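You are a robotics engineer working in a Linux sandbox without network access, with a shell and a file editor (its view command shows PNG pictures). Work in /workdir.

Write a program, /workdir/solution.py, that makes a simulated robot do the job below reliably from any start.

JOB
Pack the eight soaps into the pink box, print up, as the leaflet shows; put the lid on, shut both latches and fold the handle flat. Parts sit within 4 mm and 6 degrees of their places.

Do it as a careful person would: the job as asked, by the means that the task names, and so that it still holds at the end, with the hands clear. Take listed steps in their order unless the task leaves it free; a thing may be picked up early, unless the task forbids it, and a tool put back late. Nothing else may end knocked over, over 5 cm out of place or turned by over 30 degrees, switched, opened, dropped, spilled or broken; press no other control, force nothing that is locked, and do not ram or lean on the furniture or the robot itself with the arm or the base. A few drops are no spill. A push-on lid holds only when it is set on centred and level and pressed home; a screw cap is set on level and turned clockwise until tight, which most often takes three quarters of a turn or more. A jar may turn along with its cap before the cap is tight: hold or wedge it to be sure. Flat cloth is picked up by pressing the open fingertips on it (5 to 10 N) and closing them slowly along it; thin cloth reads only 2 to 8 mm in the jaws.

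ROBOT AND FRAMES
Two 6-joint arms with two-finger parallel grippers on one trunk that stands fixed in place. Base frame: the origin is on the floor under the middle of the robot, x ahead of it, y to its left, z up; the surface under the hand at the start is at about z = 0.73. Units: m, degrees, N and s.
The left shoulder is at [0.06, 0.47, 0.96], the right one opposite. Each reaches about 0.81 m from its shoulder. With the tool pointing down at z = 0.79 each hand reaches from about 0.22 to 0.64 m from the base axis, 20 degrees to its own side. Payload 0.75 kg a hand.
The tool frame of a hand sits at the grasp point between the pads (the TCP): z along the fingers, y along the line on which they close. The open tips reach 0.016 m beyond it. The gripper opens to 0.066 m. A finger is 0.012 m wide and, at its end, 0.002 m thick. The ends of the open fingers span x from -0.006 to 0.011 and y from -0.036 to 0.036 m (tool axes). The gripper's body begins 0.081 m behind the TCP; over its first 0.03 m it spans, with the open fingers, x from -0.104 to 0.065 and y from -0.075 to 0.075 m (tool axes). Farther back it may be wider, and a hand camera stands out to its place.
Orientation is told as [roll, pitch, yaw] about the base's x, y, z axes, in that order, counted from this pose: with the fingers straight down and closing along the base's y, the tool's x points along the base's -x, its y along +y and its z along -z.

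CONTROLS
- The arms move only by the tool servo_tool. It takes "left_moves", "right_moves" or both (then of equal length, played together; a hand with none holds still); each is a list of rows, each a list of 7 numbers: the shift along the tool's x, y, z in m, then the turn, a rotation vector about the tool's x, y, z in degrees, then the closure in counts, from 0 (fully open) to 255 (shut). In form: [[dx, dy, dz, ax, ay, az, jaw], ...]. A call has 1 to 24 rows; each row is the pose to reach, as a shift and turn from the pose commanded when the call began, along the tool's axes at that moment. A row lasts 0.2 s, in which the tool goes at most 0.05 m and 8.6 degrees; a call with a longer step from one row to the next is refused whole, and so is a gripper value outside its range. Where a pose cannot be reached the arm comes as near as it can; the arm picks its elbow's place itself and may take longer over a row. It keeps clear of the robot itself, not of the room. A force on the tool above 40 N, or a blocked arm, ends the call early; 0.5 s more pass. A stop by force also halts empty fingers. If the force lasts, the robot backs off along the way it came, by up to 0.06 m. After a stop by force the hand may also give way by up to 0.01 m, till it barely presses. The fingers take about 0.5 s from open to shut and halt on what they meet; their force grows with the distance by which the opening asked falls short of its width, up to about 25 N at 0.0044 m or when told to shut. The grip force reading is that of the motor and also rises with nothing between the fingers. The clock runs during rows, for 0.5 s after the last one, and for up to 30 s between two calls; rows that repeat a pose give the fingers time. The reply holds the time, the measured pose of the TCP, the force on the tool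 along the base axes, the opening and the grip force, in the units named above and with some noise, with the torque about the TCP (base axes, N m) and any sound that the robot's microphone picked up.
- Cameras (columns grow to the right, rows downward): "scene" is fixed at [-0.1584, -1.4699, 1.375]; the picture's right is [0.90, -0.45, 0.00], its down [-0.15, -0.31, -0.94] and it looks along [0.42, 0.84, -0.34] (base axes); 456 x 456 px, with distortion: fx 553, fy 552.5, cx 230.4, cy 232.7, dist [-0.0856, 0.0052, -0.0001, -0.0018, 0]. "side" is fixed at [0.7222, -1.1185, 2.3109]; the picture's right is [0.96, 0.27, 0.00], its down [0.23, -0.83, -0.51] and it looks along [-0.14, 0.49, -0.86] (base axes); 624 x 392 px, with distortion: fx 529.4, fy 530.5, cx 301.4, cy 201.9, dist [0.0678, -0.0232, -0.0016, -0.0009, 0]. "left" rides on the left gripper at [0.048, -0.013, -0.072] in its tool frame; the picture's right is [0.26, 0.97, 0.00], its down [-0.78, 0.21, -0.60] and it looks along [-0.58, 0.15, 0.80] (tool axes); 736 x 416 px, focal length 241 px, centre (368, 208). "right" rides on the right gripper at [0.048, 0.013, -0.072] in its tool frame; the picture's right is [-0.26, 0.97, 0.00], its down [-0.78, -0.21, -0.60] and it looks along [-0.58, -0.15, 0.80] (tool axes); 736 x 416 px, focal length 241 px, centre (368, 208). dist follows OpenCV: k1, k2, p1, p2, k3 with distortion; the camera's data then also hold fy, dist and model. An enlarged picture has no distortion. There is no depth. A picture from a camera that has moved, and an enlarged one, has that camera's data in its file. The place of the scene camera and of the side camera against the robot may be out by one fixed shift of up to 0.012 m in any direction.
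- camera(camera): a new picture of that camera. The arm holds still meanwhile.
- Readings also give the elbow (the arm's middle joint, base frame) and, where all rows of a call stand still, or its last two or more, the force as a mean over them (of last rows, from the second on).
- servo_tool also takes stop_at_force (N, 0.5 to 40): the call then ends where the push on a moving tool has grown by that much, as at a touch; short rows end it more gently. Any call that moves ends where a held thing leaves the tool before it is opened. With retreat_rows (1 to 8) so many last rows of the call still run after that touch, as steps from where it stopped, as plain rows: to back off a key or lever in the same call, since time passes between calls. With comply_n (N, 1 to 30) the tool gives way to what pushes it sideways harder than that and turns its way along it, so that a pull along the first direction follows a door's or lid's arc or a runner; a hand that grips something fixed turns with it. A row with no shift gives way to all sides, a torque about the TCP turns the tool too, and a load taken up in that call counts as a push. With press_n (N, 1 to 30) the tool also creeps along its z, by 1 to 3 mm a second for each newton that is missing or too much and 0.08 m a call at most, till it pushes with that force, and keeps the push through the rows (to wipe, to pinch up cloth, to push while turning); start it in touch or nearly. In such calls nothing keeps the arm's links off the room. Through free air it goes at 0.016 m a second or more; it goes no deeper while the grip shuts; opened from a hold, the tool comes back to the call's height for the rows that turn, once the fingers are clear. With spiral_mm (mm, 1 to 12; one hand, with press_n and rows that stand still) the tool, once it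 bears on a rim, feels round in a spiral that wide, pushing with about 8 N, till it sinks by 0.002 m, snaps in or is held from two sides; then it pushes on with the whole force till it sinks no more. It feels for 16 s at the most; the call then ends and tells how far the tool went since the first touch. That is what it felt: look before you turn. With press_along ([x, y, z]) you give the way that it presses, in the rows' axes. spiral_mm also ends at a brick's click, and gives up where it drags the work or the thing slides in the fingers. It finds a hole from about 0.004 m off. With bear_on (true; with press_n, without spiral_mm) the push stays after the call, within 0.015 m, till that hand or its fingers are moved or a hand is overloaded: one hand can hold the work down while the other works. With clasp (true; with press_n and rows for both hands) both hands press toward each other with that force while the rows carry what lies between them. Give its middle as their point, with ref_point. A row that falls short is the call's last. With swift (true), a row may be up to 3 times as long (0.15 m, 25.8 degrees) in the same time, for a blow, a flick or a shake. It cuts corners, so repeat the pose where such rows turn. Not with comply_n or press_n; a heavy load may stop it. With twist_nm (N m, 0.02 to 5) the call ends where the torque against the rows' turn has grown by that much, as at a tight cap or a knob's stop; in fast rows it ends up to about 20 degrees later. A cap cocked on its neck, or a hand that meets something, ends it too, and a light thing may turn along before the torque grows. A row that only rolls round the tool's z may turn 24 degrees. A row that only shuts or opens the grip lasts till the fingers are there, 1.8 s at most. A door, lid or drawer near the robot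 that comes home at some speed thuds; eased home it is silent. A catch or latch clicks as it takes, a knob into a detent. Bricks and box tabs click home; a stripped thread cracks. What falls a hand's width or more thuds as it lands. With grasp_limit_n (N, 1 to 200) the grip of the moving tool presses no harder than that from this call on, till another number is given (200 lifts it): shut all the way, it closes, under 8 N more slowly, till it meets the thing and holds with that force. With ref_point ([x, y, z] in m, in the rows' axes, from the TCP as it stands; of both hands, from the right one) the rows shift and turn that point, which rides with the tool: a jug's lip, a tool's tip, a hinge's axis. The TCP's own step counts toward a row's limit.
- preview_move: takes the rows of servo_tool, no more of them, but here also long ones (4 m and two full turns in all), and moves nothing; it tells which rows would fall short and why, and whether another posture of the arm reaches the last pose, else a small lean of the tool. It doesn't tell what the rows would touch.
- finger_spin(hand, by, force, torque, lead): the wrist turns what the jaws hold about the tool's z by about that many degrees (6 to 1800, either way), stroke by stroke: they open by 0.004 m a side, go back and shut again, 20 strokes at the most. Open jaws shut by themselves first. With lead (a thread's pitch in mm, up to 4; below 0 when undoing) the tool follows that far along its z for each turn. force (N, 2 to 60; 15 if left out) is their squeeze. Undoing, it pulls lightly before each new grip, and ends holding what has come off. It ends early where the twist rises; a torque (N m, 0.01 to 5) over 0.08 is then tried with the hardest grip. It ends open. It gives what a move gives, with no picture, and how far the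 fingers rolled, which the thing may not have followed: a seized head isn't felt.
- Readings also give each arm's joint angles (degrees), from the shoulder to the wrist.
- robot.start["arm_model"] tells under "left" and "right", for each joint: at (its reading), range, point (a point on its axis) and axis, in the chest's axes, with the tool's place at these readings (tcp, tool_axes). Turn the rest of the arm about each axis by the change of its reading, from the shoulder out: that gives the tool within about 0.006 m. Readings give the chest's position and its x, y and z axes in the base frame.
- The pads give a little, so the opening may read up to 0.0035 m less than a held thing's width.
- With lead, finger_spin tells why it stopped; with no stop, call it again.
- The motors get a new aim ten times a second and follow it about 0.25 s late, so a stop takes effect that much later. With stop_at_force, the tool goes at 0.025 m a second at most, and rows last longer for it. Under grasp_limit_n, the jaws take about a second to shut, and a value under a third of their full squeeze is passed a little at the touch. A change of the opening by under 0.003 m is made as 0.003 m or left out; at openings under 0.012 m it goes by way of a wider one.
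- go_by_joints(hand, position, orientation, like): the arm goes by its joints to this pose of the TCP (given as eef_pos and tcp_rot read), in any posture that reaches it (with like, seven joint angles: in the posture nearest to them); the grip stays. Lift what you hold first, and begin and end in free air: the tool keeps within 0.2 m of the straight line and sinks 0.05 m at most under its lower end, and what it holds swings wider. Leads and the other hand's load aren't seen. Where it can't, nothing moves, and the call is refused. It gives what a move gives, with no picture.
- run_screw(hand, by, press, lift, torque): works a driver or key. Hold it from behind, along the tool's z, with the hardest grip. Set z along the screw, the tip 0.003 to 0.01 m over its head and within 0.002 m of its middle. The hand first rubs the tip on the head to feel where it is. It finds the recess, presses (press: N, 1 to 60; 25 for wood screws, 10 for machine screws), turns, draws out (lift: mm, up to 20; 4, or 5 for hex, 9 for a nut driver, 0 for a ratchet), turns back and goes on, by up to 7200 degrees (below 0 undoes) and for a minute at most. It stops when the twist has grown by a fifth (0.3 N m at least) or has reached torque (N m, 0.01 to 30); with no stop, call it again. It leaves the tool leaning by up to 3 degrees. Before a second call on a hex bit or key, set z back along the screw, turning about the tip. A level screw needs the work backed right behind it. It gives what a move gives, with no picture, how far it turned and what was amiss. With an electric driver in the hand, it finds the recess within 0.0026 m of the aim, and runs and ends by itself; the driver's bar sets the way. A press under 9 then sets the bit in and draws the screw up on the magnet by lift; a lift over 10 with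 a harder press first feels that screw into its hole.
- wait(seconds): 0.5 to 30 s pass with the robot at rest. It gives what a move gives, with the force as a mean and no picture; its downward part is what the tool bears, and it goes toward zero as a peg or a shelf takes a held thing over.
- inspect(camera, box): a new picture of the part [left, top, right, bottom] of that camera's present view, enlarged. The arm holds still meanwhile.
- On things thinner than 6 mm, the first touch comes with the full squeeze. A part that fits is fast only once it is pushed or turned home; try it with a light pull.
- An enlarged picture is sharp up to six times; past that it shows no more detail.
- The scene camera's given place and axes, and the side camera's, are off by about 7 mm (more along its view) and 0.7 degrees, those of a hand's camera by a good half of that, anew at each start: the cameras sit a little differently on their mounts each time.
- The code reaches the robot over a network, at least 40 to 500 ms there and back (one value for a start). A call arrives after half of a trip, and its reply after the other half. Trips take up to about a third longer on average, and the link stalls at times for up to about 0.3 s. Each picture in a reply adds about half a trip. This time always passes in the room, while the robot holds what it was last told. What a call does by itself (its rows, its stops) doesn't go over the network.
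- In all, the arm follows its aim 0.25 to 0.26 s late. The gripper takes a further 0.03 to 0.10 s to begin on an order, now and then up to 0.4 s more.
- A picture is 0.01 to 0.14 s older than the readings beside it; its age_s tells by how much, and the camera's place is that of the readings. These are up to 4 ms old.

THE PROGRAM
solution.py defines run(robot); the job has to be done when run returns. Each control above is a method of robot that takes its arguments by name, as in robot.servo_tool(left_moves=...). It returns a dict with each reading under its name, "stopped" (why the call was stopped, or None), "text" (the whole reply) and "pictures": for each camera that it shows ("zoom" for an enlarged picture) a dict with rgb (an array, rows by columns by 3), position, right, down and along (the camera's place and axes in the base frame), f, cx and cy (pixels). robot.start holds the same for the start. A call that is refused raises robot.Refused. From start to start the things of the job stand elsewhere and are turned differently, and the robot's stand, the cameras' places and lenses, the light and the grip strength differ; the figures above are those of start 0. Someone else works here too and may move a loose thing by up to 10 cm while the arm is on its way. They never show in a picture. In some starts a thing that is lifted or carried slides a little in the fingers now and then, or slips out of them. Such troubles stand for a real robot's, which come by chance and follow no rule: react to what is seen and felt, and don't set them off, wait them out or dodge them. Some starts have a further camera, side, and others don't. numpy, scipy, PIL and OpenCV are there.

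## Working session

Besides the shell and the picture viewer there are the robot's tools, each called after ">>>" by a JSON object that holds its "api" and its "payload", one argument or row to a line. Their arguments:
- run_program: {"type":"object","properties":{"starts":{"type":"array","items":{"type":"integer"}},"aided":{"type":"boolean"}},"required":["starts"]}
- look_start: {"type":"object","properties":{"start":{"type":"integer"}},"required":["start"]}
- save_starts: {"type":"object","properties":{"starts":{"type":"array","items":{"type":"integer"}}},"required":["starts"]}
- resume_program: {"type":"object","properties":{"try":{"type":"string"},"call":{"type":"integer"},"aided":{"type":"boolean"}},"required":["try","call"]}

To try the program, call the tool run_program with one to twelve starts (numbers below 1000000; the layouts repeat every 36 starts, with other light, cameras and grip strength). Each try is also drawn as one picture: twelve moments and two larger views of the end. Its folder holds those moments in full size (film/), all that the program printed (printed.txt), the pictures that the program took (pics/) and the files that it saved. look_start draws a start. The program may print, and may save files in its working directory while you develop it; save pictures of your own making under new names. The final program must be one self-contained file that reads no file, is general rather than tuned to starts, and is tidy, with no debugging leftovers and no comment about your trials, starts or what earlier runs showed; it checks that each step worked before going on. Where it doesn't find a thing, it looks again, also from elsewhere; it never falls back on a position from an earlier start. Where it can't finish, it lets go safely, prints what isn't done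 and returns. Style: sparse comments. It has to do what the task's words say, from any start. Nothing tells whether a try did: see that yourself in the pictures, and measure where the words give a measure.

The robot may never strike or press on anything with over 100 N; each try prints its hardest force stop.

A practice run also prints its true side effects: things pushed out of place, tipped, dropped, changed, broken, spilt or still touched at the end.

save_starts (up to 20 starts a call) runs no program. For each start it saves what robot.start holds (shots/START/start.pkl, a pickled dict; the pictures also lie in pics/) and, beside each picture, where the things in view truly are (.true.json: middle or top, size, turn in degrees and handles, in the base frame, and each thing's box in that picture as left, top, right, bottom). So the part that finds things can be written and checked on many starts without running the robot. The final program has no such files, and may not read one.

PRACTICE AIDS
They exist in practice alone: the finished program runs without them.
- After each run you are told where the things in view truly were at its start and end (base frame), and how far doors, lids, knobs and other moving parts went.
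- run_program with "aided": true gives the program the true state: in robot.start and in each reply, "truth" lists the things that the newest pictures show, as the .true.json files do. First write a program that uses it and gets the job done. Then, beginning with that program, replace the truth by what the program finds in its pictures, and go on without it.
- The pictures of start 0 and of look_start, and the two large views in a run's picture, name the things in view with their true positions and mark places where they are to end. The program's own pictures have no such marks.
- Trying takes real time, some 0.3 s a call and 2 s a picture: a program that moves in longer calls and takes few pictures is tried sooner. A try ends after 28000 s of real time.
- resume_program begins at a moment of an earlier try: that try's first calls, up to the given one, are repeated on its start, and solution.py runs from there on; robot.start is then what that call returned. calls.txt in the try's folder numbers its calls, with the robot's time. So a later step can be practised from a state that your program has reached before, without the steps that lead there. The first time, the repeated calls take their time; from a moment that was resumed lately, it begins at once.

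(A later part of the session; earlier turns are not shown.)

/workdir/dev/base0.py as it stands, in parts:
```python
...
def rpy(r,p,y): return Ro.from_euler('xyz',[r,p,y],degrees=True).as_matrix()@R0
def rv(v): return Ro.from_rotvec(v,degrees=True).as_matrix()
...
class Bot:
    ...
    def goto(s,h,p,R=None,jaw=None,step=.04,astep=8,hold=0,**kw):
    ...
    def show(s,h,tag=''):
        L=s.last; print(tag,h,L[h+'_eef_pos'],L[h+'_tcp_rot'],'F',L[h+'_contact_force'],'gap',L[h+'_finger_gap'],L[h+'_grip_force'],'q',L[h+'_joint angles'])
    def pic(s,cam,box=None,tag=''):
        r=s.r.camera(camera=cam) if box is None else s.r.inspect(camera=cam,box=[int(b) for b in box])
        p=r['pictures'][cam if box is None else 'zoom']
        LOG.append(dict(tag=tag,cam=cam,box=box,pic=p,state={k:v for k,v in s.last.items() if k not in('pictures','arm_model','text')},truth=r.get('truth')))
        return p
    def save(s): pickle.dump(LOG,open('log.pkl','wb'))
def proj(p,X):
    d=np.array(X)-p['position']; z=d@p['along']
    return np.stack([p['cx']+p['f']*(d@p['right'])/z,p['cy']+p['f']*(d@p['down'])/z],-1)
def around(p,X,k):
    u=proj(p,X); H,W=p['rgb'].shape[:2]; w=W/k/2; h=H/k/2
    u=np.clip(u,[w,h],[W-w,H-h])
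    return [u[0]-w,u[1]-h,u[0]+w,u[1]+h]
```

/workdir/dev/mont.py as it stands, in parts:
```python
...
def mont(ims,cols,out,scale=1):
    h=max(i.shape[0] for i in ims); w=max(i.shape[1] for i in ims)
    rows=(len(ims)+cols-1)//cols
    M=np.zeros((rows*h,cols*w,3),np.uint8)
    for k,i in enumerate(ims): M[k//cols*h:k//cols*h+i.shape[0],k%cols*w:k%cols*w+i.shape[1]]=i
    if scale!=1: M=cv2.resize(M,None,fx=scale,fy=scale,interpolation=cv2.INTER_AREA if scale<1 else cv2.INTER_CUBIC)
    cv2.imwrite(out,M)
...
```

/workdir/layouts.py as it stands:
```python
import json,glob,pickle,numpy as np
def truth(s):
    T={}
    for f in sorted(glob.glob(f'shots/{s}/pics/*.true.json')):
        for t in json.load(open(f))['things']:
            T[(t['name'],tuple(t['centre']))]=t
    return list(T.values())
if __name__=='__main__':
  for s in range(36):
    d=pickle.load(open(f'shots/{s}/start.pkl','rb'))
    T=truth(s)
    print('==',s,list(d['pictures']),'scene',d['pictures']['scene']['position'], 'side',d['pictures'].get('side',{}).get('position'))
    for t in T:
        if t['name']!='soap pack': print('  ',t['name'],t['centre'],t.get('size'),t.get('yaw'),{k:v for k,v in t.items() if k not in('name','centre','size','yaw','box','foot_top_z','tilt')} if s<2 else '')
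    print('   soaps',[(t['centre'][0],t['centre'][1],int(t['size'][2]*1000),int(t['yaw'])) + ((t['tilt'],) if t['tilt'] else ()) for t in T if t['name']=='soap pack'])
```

View /workdir/pics/m2.png

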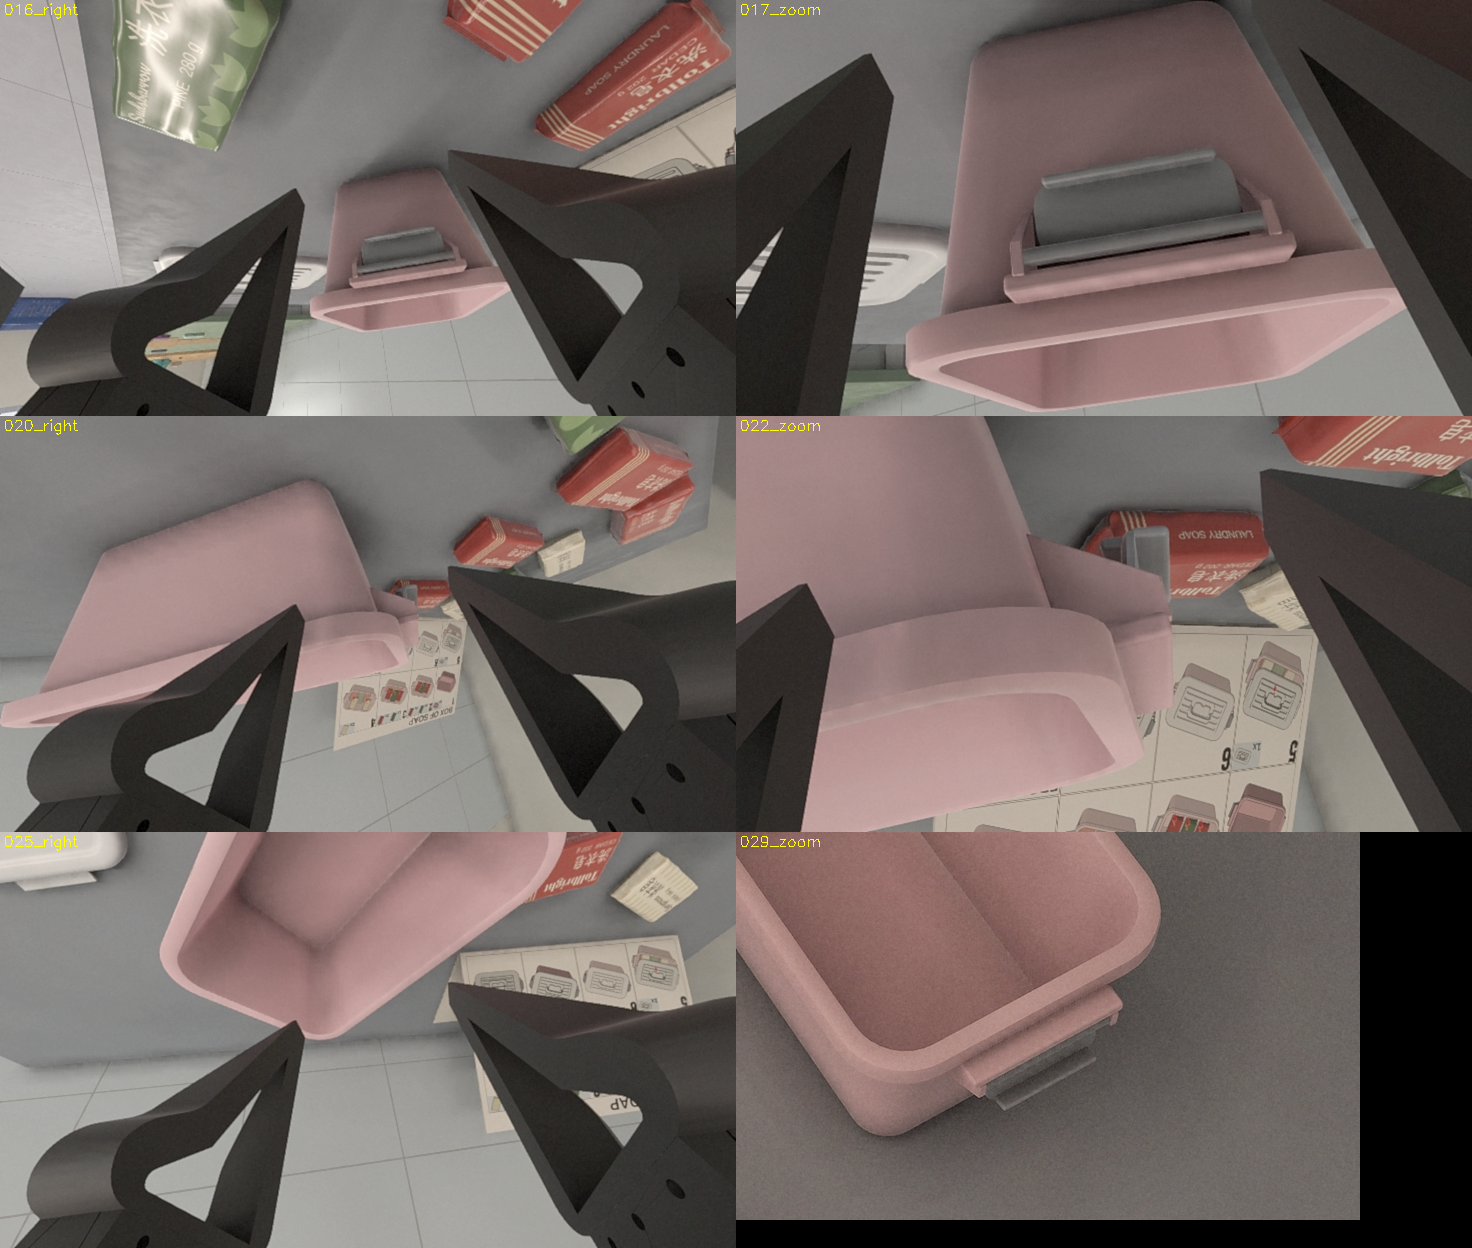

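View /workdir/pics/m.png

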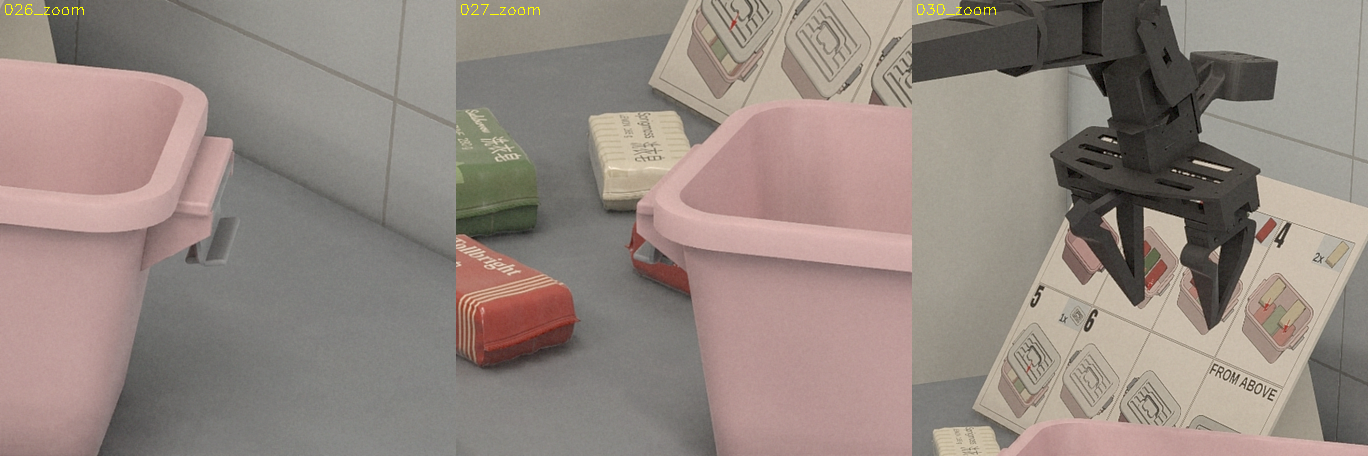

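```bash
cd /workdir; cat > dev/e3.py <<'E'
def run(robot):
    b=Bot(robot); S=robot.start['pictures']['scene']
    p=np.array([0.36,-0.42,1.10]); v=p+[0,0,.06]-S['position']; v/=np.linalg.norm(v)
    z=np.array([0,0,-1.]); z-=v*(v@z); z/=np.linalg.norm(z)
    for name,R in (('y',np.stack([np.cross(v,z),v,z],1)),('x',np.stack([-v,np.cross(z,-v),z],1))):
        b.goto('right',p,R); b.goto('right',p,R); b.show('right')
        b.pic('scene',around(S,p-0.07*z,5),tag='g'+name)
        if name=='x':
            b.goto('right',p,R,jaw=255,hold=4); b.show('right')
            b.pic('scene',around(S,p-0.07*z,5),tag='gc'); b.pic('right',tag='closed')
            for j in (200,128,60,30,0):
                b.goto('right',p,R,jaw=j,hold=4); b.show('right',j)
    b.goto('right',[0.30,-0.5,1.1],rpy(0,0,0))
    for c in ('scene','side'):
        b.pic(c,around(robot.start['pictures'][c],[0.607,-0.239,0.82],3.2 if c=='scene' else 3.4),tag='box')
        b.pic(c,around(robot.start['pictures'][c],[0.479,-0.554,0.74],2.8 if c=='scene' else 4.5),tag='lid')
    for P,R in (([0.50,-0.28,1.05],(0,10,0)),([0.55,-0.27,1.02],(0,15,45)),([0.55,-0.22,1.02],(0,15,-43)),([0.42,-0.32,1.05],(0,0,30))):
        b.goto('right',P,rpy(*R)); b.show('right'); b.pic('right',tag='box')
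    for P,R in (([0.45,-0.554,0.95],(0,15,0)),([0.45,-0.58,0.88],(0,15,90)),([0.45,-0.65,0.85],(0,-10,90))):
        b.goto('right',P,rpy(*R)); b.show('right'); b.pic('right',tag='lid')
    b.goto('left',[0.52,0.21,1.0],rpy(0,-45,-9)); b.show('left')
    b.goto('left',[0.66,0.16,0.96],rpy(0,-50,-9)); b.show('left')
    q=b.pic('left')
    b.pic('left',[250,100,480,230],tag='leafA')
    b.pic('left',[270,190,470,303],tag='leafB')
    b.goto('left',[0.66,0.08,0.96],rpy(0,-50,-9)); b.show('left')
    q=b.pic('left')
    b.pic('left',[270,190,470,303],tag='leafC')
    b.save()
E
cat dev/base0.py dev/e3.py > solution.py
```

```text
(no output)
```

>>> {"api": "run_program", "payload": {
  "starts": [0]
}}

```text
start 0: the program ran to its end; ended at 46 s after 41 calls; force stops 0; side effects: none; picture: runs/006_start0/film.png
truly, at the start (base frame, m): storage box middle [0.607, -0.239, 0.805], turned -43.0 degrees; soap pack middle [0.333, 0.2, 0.747], turned 78.0 degrees; soap pack middle [0.338, 0.059, 0.747], turned -73.0 degrees; soap pack middle [0.643, 0.22, 0.745], turned -110.0 degrees; soap pack middle [0.327, -0.117, 0.752], turned 87.0 degrees; soap pack middle [0.531, 0.225, 0.752], turned -99.0 degrees; soap pack middle [0.461, 0.044, 0.747], turned -79.0 degrees; soap pack middle [0.612, 0.039, 0.747], turned -75.0 degrees; soap pack middle [0.435, 0.21, 0.745], turned -105.0 degrees; soap box lid middle [0.479, -0.554, 0.741], turned -173.0 degrees; pink box left latch middle [0.494, -0.132, 0.841], turned to 168.0 degrees (shut 0.0, open 168.0)
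truly, at the end (base frame, m): storage box middle [0.607, -0.239, 0.805], turned -43.0 degrees; soap pack middle [0.333, 0.2, 0.747], turned 78.0 degrees; soap pack middle [0.338, 0.059, 0.747], turned -73.0 degrees; soap pack middle [0.643, 0.22, 0.745], turned -110.0 degrees; soap pack middle [0.327, -0.117, 0.752], turned 87.0 degrees; soap pack middle [0.531, 0.225, 0.752], turned -99.0 degrees; soap pack middle [0.461, 0.044, 0.747], turned -79.0 degrees; soap pack middle [0.612, 0.039, 0.747], turned -75.0 degrees; soap pack middle [0.435, 0.21, 0.745], turned -105.0 degrees; soap box lid middle [0.479, -0.554, 0.741], turned -173.0 degrees; soap lid carry handle middle [0.478, -0.554, 0.773], turned to 90.0 degrees (shut 0.0, open 90.0); leaflet middle [0.831, 0.178, 0.863], turned -87.0 degrees; pink box right latch middle [0.721, -0.346, 0.841], turned to 168.0 degrees (shut 0.0, open 168.0)
truly, parts that move: pink box left latch turns from 0 (shut) to 168 (open) degrees: 168 at the start, 168 to 168 on the way, 168 at the end; soap lid carry handle turns from 0 (shut) to 90 (open) degrees: 90 at the start, 90 to 90 on the way, 90 at the end; pink box right latch turns from 0 (shut) to 168 (open) degrees: 168 at the start, 168 to 168 on the way, 168 at the end
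9] [0.0, 10.1, 64.1] F [1.3, -0.5, 0.3] gap 0.066 0.0 q [14.7, -6.2, 0.0, 89.9, -7.9, 102.8, -50.8]
 right [0.3589, -0.4206, 1.1013] [-0.2, 10.4, 63.9] F [-0.7, -0.6, -1.0] gap 0.0 20.6 q [14.6, -6.2, 0.0, 89.9, -8.2, 102.9, -50.7]
200 right [0.3594, -0.4203, 1.1014] [-0.3, 10.2, 63.6] F [0.8, 0.8, 0.6] gap 0.0139 0.3 q [14.6, -6.2, 0.0, 89.8, -8.1, 102.8, -50.5]
128 right [0.3593, -0.4203, 1.1014] [-0.3, 10.2, 63.6] F [-0.4, 0.3, -0.5] gap 0.033 0.0 q [14.6, -6.2, 0.0, 89.8, -8.1, 102.8, -50.5]
60 right [0.3595, -0.4204, 1.1] [0.1, 10.5, 63.6] F [-0.9, 0.0, -2.0] gap 0.0499 0.0 q [14.6, -5.9, 0.0, 89.8, -8.1, 103.0, -50.5]
30 right [0.3597, -0.4203, 1.1002] [0.1, 10.5, 63.6] F [-2.7, -1.5, -2.2] gap 0.058 0.1 q [14.6, -5.9, 0.0, 89.8, -8.1, 103.0, -50.5]
0 right [0.3598, -0.4203, 1.1005] [0.1, 10.5, 63.6] F [-2.7, -0.8, -1.6] gap 0.066 0.0 q [14.6, -5.9, 0.0, 89.7, -8.1, 103.0, -50.5]
 right [0.5004, -0.2843, 1.0545] [-0.6, 9.4, -0.3] F [-5.6, -2.6, -3.1] gap 0.066 0.1 q [21.6, 34.6, 0.0, 40.2, 3.3, 114.2, 22.9]
  ! right hand out of reach, approached as far as the arm can: row 3 (row 3: joint 5 at its end (1 is at the shoulder); short by 0.007 m and 4.0 degrees)
 right [0.5205, -0.2761, 1.0394] [-0.6, 11.4, 18.1] F [-3.0, -1.1, -0.8] gap 0.066 0.0 q [22.7, 49.2, 0.0, 16.3, 0.4, 125.9, 4.7]
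  ! right hand out of reach, approached as far as the arm can: row 1 (row 1: joint 5 at its end (1 is at the shoulder); short by 0.005 m and 4.0 degrees)
 right [0.5208, -0.2738, 1.0375] [-0.7, 11.4, 14.6] F [-2.3, -1.5, -0.5] gap 0.066 0.0 q [22.7, 49.9, 0.0, 15.3, 1.1, 126.2, 8.5]
 right [0.4225, -0.3169, 1.041] [0.4, 1.4, 29.7] F [3.2, 1.3, 2.4] gap 0.066 0.1 q [22.8, 7.6, 0.0, 84.1, 0.2, 89.8, -6.9]
 right [0.4473, -0.552, 0.9563] [1.2, 13.5, 0.7] F [-4.7, 0.3, -2.1] gap 0.066 0.1 q [-11.1, 18.5, 0.0, 85.9, -1.6, 89.0, -11.5]
 right [0.4501, -0.5812, 0.8695] [1.6, 14.8, 89.7] F [5.2, -0.2, -1.1] gap 0.066 0.1 q [-8.6, 18.1, 0.0, 105.1, -17.8, 57.6, -88.5]
 right [0.4514, -0.6495, 0.8622] [-1.7, -9.1, 90.8] F [-3.5, 1.8, 0.4] gap 0.066 0.2 q [-28.7, 24.7, 0.0, 95.0, 9.7, 63.6, -123.9]
 left [0.5193, 0.2086, 0.9962] [-0.4, -44.0, -8.5] F [1.8, -1.4, -0.5] gap 0.066 0.0 q [36.6, 11.8, 0.0, 98.0, -34.4, 34.7, 50.4]
 left [0.6572, 0.1614, 0.9681] [-0.5, -50.8, -8.9] F [-4.1, 2.7, -0.5] gap 0.066 0.0 q [32.5, 38.6, 0.0, 63.6, -32.9, 33.9, 43.6]
 left [0.6637, 0.0819, 0.9594] [0.3, -50.3, -9.1] F [-5.9, 5.1, 0.1] gap 0.066 0.1 q [38.9, 55.3, 0.0, 33.6, -30.7, 49.2, 41.3]
```

```bash
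cd /workdir; python3 - <<'E'
import pickle,sys,cv2
sys.path.insert(0,'dev'); from mont import *; from base0 import *
L=pickle.load(open('runs/006_start0/log.pkl','rb'))
ims=[]
for l in L[:3]:
    p=l['pic']; st=l['state']; P=np.array(st['right_eef_pos']); R=rpy(*st['right_tcp_rot'])
    im=cv2.resize(gam(p['rgb'][:,:,::-1].copy(),.5),None,fx=1.5,fy=1.5,interpolation=cv2.INTER_CUBIC)
    ax=0 if l['tag']=='gy' else 1
    for a in np.arange(-.12,.121,.02):
        for z in np.arange(-.18,.021,.02):
            X=np.zeros(3);X[ax]=a;X[2]=z
            u=proj(p,P+R@X)*1.5
            cv2.circle(im,tuple(int(round(x)) for x in u),2,(0,0,255) if abs(a)<1e-6 or abs(z)<1e-6 else (0,255,0),-1)
    ims.append(im)
mont(ims,3,'pics/m.png',.95)
print([(i,l['tag'],l['cam']) for i,l in enumerate(L)])
E
```

```text
[(0, 'gy', 'scene'), (1, 'gx', 'scene'), (2, 'gc', 'scene'), (3, 'closed', 'right'), (4, 'box', 'scene'), (5, 'lid', 'scene'), (6, 'box', 'side'), (7, 'lid', 'side'), (8, 'box', 'right'), (9, 'box', 'right'), (10, 'box', 'right'), (11, 'box', 'right'), (12, 'lid', 'right'), (13, 'lid', 'right'), (14, 'lid', 'right'), (15, '', 'left'), (16, 'leafA', 'left'), (17, 'leafB', 'left'), (18, '', 'left'), (19, 'leafC', 'left')]
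```

View /workdir/pics/m.png

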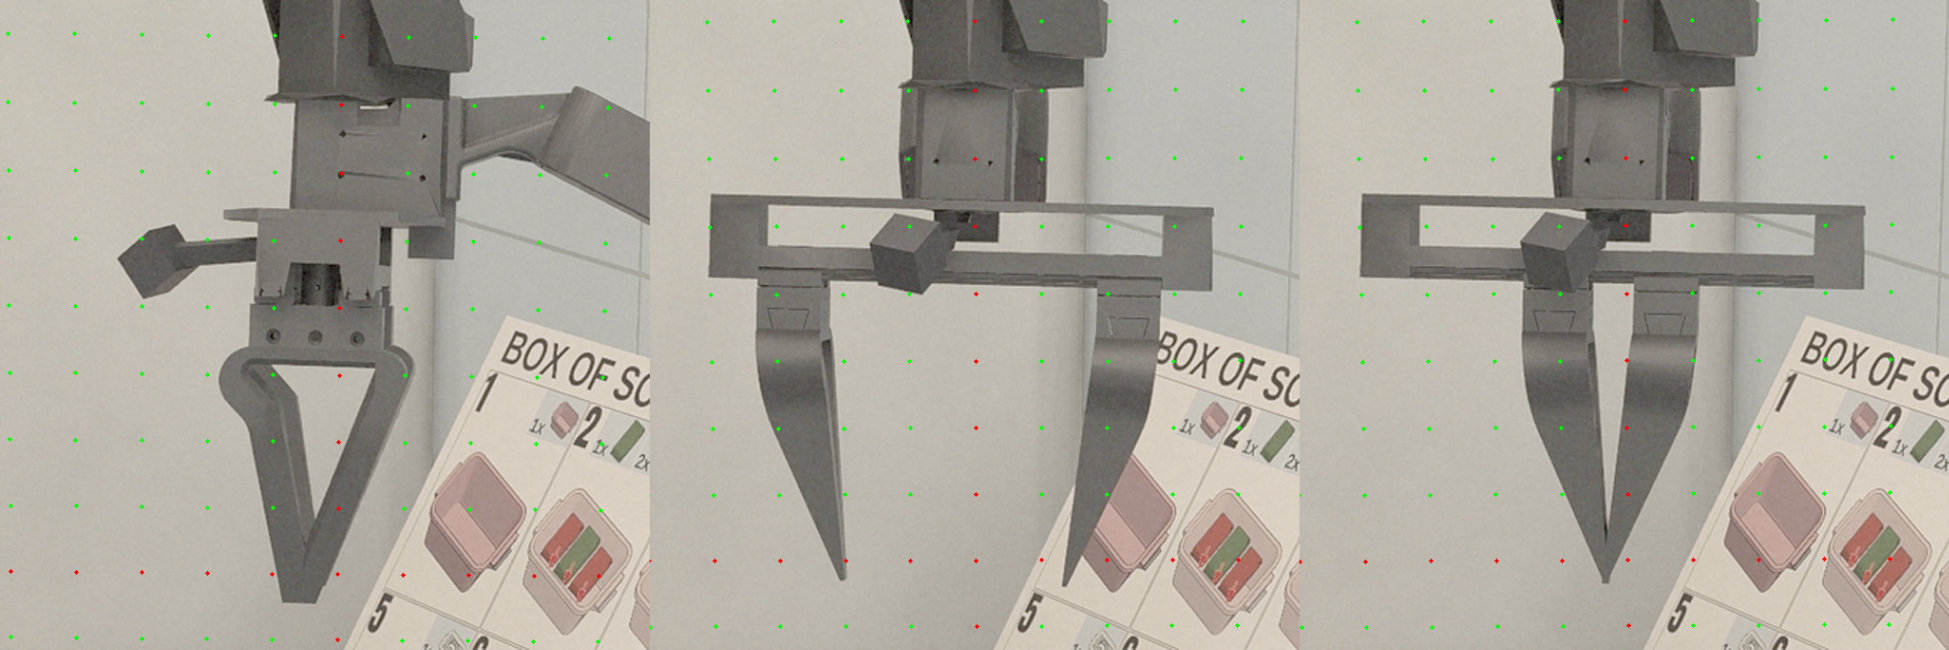

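```bash
cd /workdir; python3 - <<'E'
import pickle,sys,cv2
sys.path.insert(0,'dev'); from mont import *; from base0 import *
L=pickle.load(open('runs/006_start0/log.pkl','rb'))
mont([gam(L[i]['pic']['rgb'][:,:,::-1].copy()) for i in (3,8,11,12,13,14)],2,'pics/m.png')
mont([gam(L[i]['pic']['rgb'][::-1,::-1,::-1].copy()) for i in (15,16,17,19)],2,'pics/m2.png')
E
```

```text
(no output)
```

View /workdir/pics/m.png

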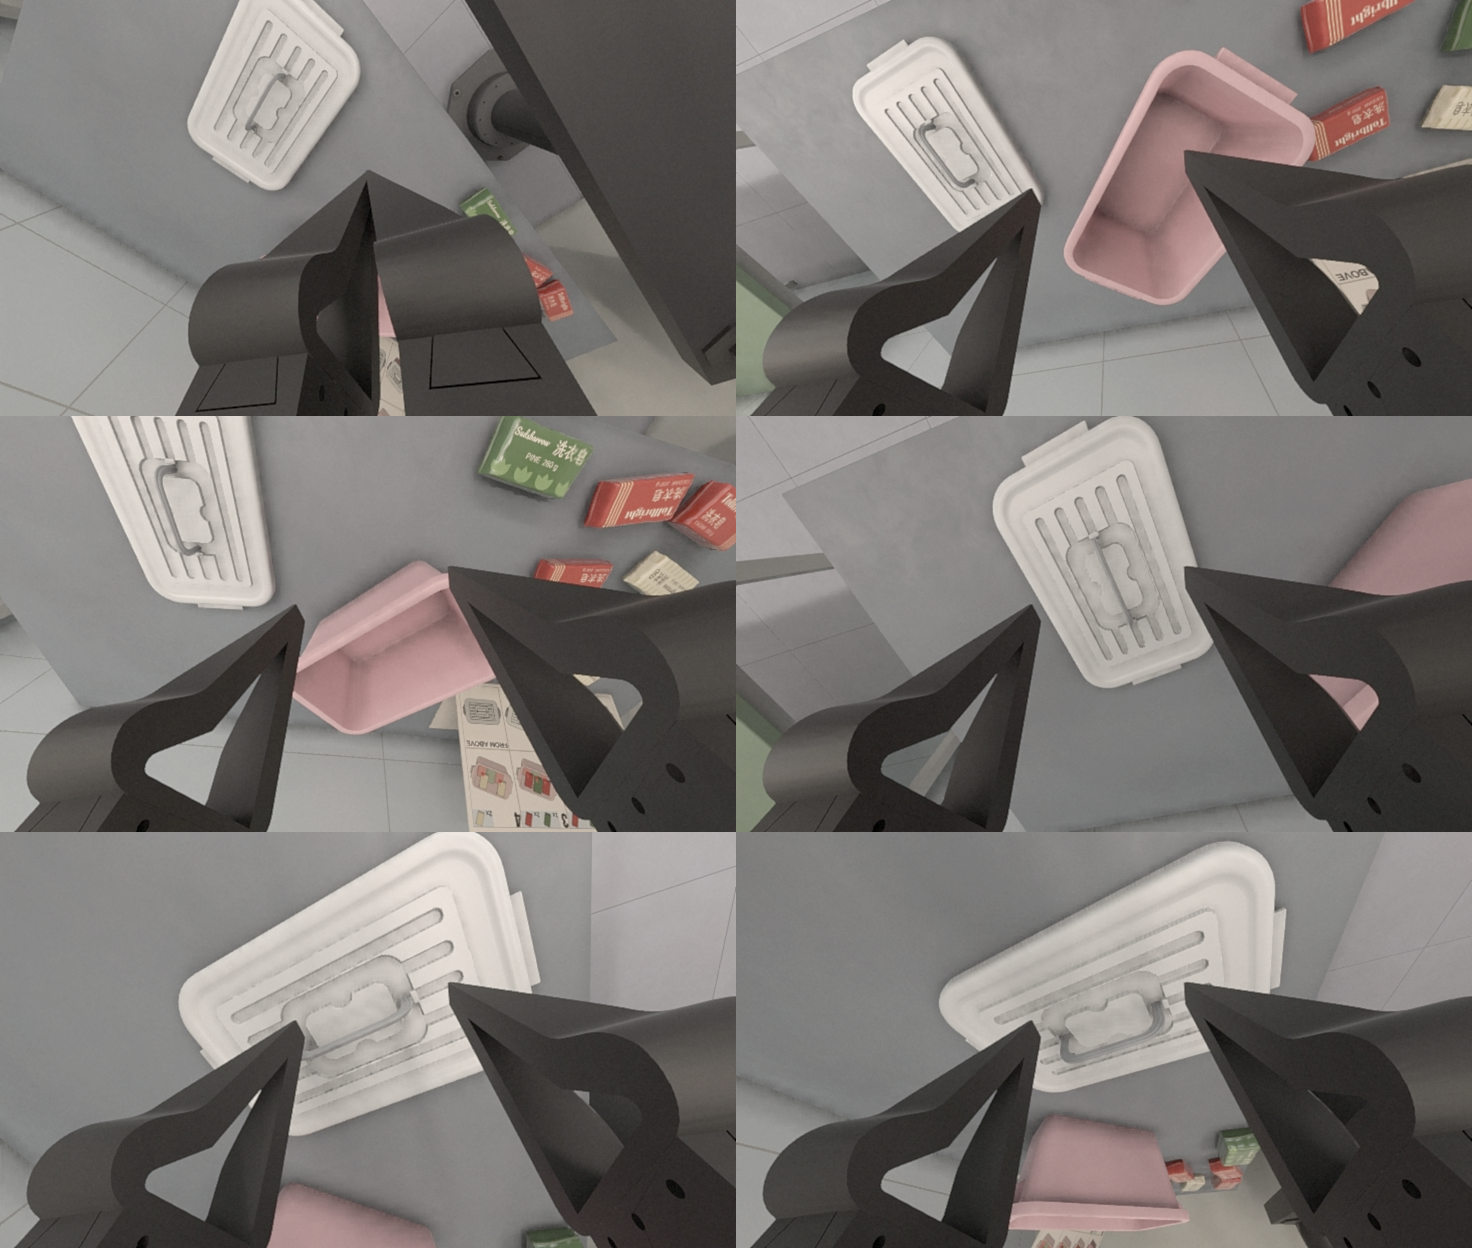

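View /workdir/pics/m2.png

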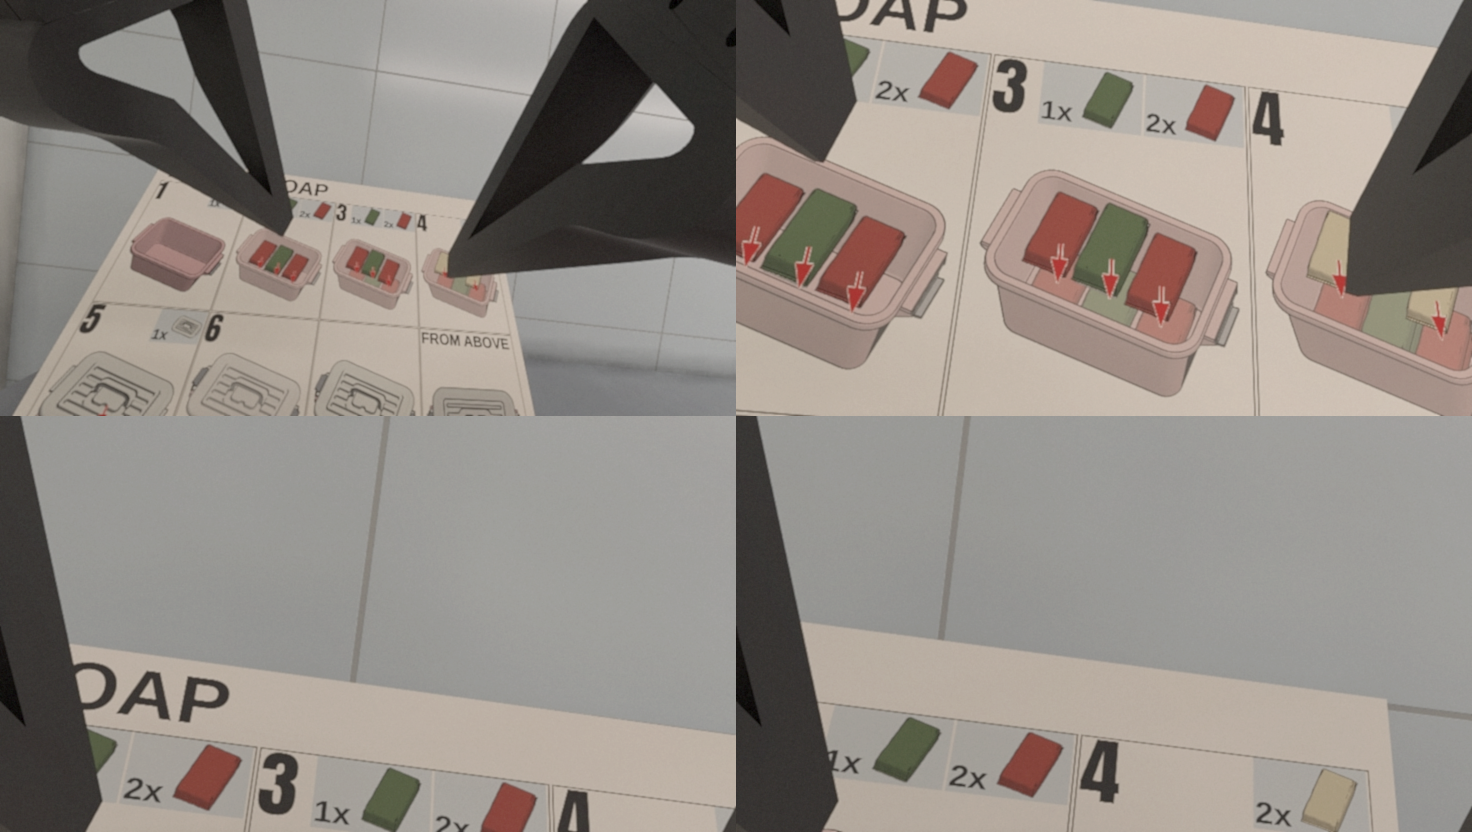

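```bash
cd /workdir; python3 - <<'E'
import pickle,sys,cv2
sys.path.insert(0,'dev'); from mont import *; from base0 import *
from layouts import *
print('tilts',set((t['name'],t.get('tilt')) for s in range(36) for t in truth(s)), [sum(t['name']=='soap pack' for t in truth(s)) for s in range(36)])
L=pickle.load(open('runs/006_start0/log.pkl','rb'))
def rr(a,b,r,n=8):
    P=[]
    for k,(sx,sy) in enumerate(((1,1),(-1,1),(-1,-1),(1,-1))):
        for t in np.linspace(0,np.pi/2,n)+k*np.pi/2: P.append([sx*(a-r)+r*np.cos(t),sy*(b-r)+r*np.sin(t)])
    return np.array(P)
ims=[]
for i in (4,6):
    p=L[i]['pic']; im=cv2.resize(gam(p['rgb'][:,:,::-1].copy()),None,fx=2,fy=2,interpolation=cv2.INTER_CUBIC)
    R=rv([0,0,-43]);c=np.array([.607,-.239,.73])
    for a,b,r,z in((.145,.095,.035,.15),(.134,.084,.025,.15),(.12,.07,.02,0)):
        P=rr(a,b,r); P=np.c_[P,np.full(len(P),z)]@R.T+c
        cv2.polylines(im,[np.round((proj(p,P)*2)).astype(int)],True,(0,255,0),1)
    ims.append(im)
mont(ims,2,'pics/m.png',.75)
E
```

```text
tilts {('leaflet', 0), ('pink box right latch', None), ('soap lid carry handle', None), ('soap pack', 0), ('storage box', 0), ('pink box left latch', None), ('soap box lid', 0)} [8, 8, 8, 8, 8, 8, 8, 8, 8, 8, 8, 8, 8, 8, 8, 8, 8, 8, 8, 8, 8, 8, 8, 8, 8, 8, 8, 8, 8, 8, 8, 8, 8, 8, 8, 8]
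```

View /workdir/pics/m.png

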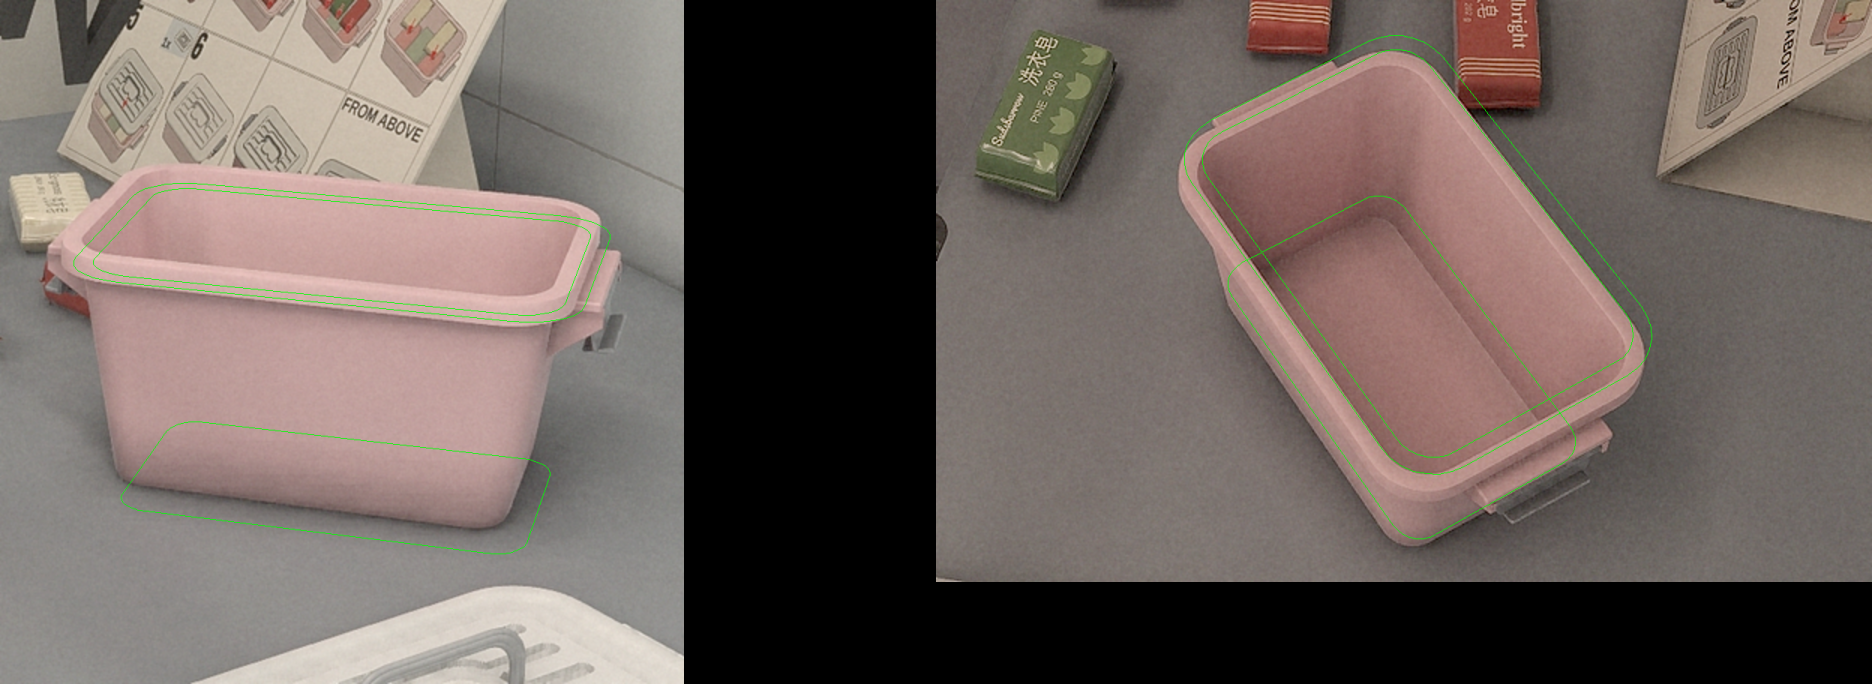

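```bash
cd /workdir; cat > dev/fitbox.py <<'E'
import pickle,sys,cv2
sys.path.insert(0,'/workdir/dev'); from mont import *; from base0 import *
from scipy.optimize import least_squares
from scipy.ndimage import map_coordinates
def rrp(a,b,r,z,nl=14,ns=8,nc=4):
    P=[];N=[]
    for k,(sx,sy) in enumerate(((1,1),(-1,1),(-1,-1),(1,-1))):
        for t in (np.arange(nc)+.5)/nc*np.pi/2+k*np.pi/2: P.append([sx*(a-r)+r*np.cos(t),sy*(b-r)+r*np.sin(t)]);N.append([np.cos(t),np.sin(t)])
    for s in(1,-1):
        for t in np.linspace(-1,1,nl): P.append([t*(a-r),s*b]);N.append([0,s])
        for t in np.linspace(-1,1,ns): P.append([s*a,t*(b-r)]);N.append([s,0])
    P=np.c_[P,np.full(len(P),z)];N=np.c_[N,np.zeros(len(N))]
    return P,N
def sd(P,a,b,r):
    q=np.abs(P[...,:2])-[a-r,b-r]; return np.linalg.norm(np.maximum(q,0),axis=-1)+np.minimum(q.max(-1),0)-r
def cross(P,c,z): return P+(c-P)*((z-P[:,2])/(c[2]-P[:,2]))[:,None]
names='a1 b1 r1 a2 b2 r2 h a4 b4 r4 a5 b5 r5 a6 b6 z6'.split()
S0=np.array([.145,.095,.035,.134,.084,.025,.014,.117,.067,.02,.117,.067,.02,.161,.048,.136])
def model(S):
    a1,b1,r1,a2,b2,r2,h,a4,b4,r4,a5,b5,r5,a6,b6,z6=S
    E=[rrp(a1,b1,r1,.15),rrp(a2,b2,r2,.15),rrp(a1,b1,r1,.15-h),rrp(a4,b4,r4,0.001),rrp(a5,b5,r5,.003)]
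    P=[];N=[]
    for s in(1,-1):
        for t in np.linspace(-.8,.8,8): P.append([s*a6,t*b6,z6]);N.append([s,0,0])
        for u in(1,-1):
            for t in(.004,.008): P.append([s*(a6-t),u*b6,z6]);N.append([0,u,0])
    E.append((np.array(P),np.array(N,float)))
    return np.vstack([e[0] for e in E]),np.vstack([e[1] for e in E]),np.concatenate([np.full(len(e[0]),i) for i,e in enumerate(E)])
def vis(S,P,N,K,c):
    v=c-P; v/=np.linalg.norm(v,axis=1)[:,None]; f=(v*N).sum(1)
    o=sd(cross(P,c,.15),*S[:3]); o2=sd(cross(P,c,.15-S[6]),*S[:3]); i=sd(cross(P,c,.15),*S[3:6])
    return ((K==0)&(f<0.0))|(K==1)|((K==2)&(f>.15)&(np.abs(P[:,1])>.06))|((K==3)&(f>.2)&(o2>.004))|((K==4)&(i<-.004))|((K==5)&(o>.003)&((f<0)))
def camof(p,x,Rb,cb):
    Rc=np.stack([p['right'],p['down'],p['along']])@Rb; c=(p['position']-cb)@Rb
    return rv(x[:3])@Rc,c+x[3:6]
def pr(p,Rc,c,P):
    d=(P-c)@Rc.T; return d[:,:2]/d[:,2:]*p['f']+[p['cx'],p['cy']]
def search(im,u,n,rad):
    t=np.arange(-rad,rad+.01,.5); tg=np.stack([-n[:,1],n[:,0]],1); pf=0
    for o in(-2,-1,0,1,2):
        q=u[:,None]+t[None,:,None]*n[:,None]+o*tg[:,None]
        pf=pf+np.stack([map_coordinates(im[...,k],[q[...,1]-.5,q[...,0]-.5],order=1,mode='nearest') for k in range(3)],-1)/5
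    g=np.linalg.norm((pf[:,2:]-pf[:,:-2])*[1,3,3],axis=-1); tt=t[1:-1]
    k=np.clip((g*np.exp(-.5*(tt/rad*1.3)**2)).argmax(1),1,len(tt)-2); r=np.arange(len(u))
    a,b,c=g[r,k-1],g[r,k],g[r,k+1]; d=np.clip(.5*(a-c)/np.minimum(a-2*b+c,-1e-6),-1,1)
    return tt[k]+.5*d,b,pf[:,:,0].min(1)
if __name__=='__main__':
    L=pickle.load(open('runs/006_start0/log.pkl','rb')); L5=pickle.load(open('runs/005_start0/log.pkl','rb'))
    pics=[L[i]['pic'] for i in(4,6,8,9,11)]+[L5[i]['pic'] for i in(10,12,14)]
    Rb=rv([0,0,-43]);cb=np.array([.607,-.239,.73])
    labs=[cv2.GaussianBlur(cv2.cvtColor(p['rgb'].astype(np.float32)/255,cv2.COLOR_RGB2Lab),(0,0),.7) for p in pics]
    X=np.zeros((len(pics),6)); S=S0.copy()
    for j,p in enumerate(pics):
        pink=((labs[j][...,1]>7)&(labs[j][...,1]<25)&(labs[j][...,2]<labs[j][...,1]*.9)).astype(np.float32); pink=cv2.GaussianBlur(pink,(0,0),2)
        P,N,K=model(S); best=None
        for rx in np.arange(-5,5.1,.25 if j<2 else .5)*(.3 if j<2 else 1):
            for ry in np.arange(-5,5.1,.25 if j<2 else .5)*(.3 if j<2 else 1):
                Rc,c=camof(p,np.r_[rx,ry,0,0,0,0],Rb,cb); m=vis(S,P,N,K,c)&((K==0)|(K==3))
                f=lambda Q:map_coordinates(pink,pr(p,Rc,c,Q).T[::-1],order=1)
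                sc=(f(P[m]-.004*N[m])-f(P[m]+.004*N[m]))@np.where(K[m]==0,1,1)
                if best is None or sc>best[0]: best=(sc,rx,ry)
        X[j,:2]=best[1:]
    for it,rad in enumerate((10,8,6,5,4,3,3,3)):
        obs=[]; P,N,K=model(S)
        for j,p in enumerate(pics):
            Rc,c=camof(p,X[j],Rb,cb); u=pr(p,Rc,c,P); t=pr(p,Rc,c,P+1e-4*np.cross([0,0,1],N))-u; t/=np.linalg.norm(t,axis=1)[:,None]; n=np.c_[t[:,1],-t[:,0]]
            H,W=p['rgb'].shape[:2]; d,g,lo=search(labs[j],u,n,rad)
            m=vis(S,P,N,K,c)&(u[:,0]>5)&(u[:,1]>5)&(u[:,0]<W-5)&(u[:,1]<H-5)&(g>.7)&(lo>17)
            obs.append((m,u[m]+d[m,None]*n[m],n[m]))
        def res(x):
            S_=x[:len(S)]; X_=x[len(S):].reshape(-1,6); P,N,K=model(S_); r=[]
            for j,p in enumerate(pics):
                m,q,n=obs[j]; Rc,c=camof(p,X_[j],Rb,cb); r.append(((pr(p,Rc,c,P[m])-q)*n).sum(1)); r.append(X_[j]/[5,5,5,.02,.02,.02])
            r.append((S_-S0)/(.0005 if it<2 else .02)); r.append([(S_[1]-.095)*1e4])
            return np.concatenate(r)
        o=least_squares(res,np.r_[S,X.ravel()],loss='soft_l1',f_scale=.5,x_scale=np.r_[np.full(len(S),.001),np.tile([.2,.2,.2,.001,.001,.001],len(X))],max_nfev=15); S=o.x[:len(S)]; X=o.x[len(S):].reshape(-1,6)
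    print({n:round(v*1000,1) for n,v in zip(names,S)}, np.median(np.abs(o.fun))); print(np.round(X*[1,1,1,1e3,1e3,1e3],1))
    ims=[]; P,N,K=model(S)
    for j,p in enumerate(pics):
        im=gam(p['rgb'][:,:,::-1].copy()); Rc,c=camof(p,X[j],Rb,cb); u=pr(p,Rc,c,P)
        for q,k in zip(u[obs[j][0]],K[obs[j][0]]): cv2.circle(im,tuple(int(x) for x in q),1,[(0,255,0),(255,0,0),(0,255,255),(255,255,0),(0,0,255),(0,0,0)][k],-1)
        ims.append(im)
    mont([ims[i] for i in(0,1,2,5,6,7)],2,'pics/m.png')
E
python3 dev/fitbox.py
```

```text
{'a1': np.float64(146.4), 'b1': np.float64(91.9), 'r1': np.float64(38.8), 'a2': np.float64(135.5), 'b2': np.float64(91.8), 'r2': np.float64(25.0), 'h': np.float64(17.1), 'a4': np.float64(114.3), 'b4': np.float64(66.7), 'r4': np.float64(19.8), 'a5': np.float64(119.6), 'b5': np.float64(67.3), 'r5': np.float64(19.9), 'a6': np.float64(160.3), 'b6': np.float64(44.2), 'z6': np.float64(137.6)} 0.30769506456746476
[[ -0.4   0.9   0.6  29.9   1.5 -22.2]
 [ -1.3  -2.2   1.8  -9.4 -71.6 -18. ]
 [ -3.5   3.4  -0.4   0.4  19.   13.1]
 [  1.8  -1.5  -3.4  -3.4 -28.2  -2. ]
 [  0.9  -0.8  -3.7   3.8 -19.5  -6.2]
 [ -1.5   2.4  -1.9  -2.6  -2.4   0.6]
 [ -0.2   0.7  -3.    1.    4.1  -3.2]
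 [ -0.2   3.7   1.2  -1.7 -31.5  -1.2]]
```

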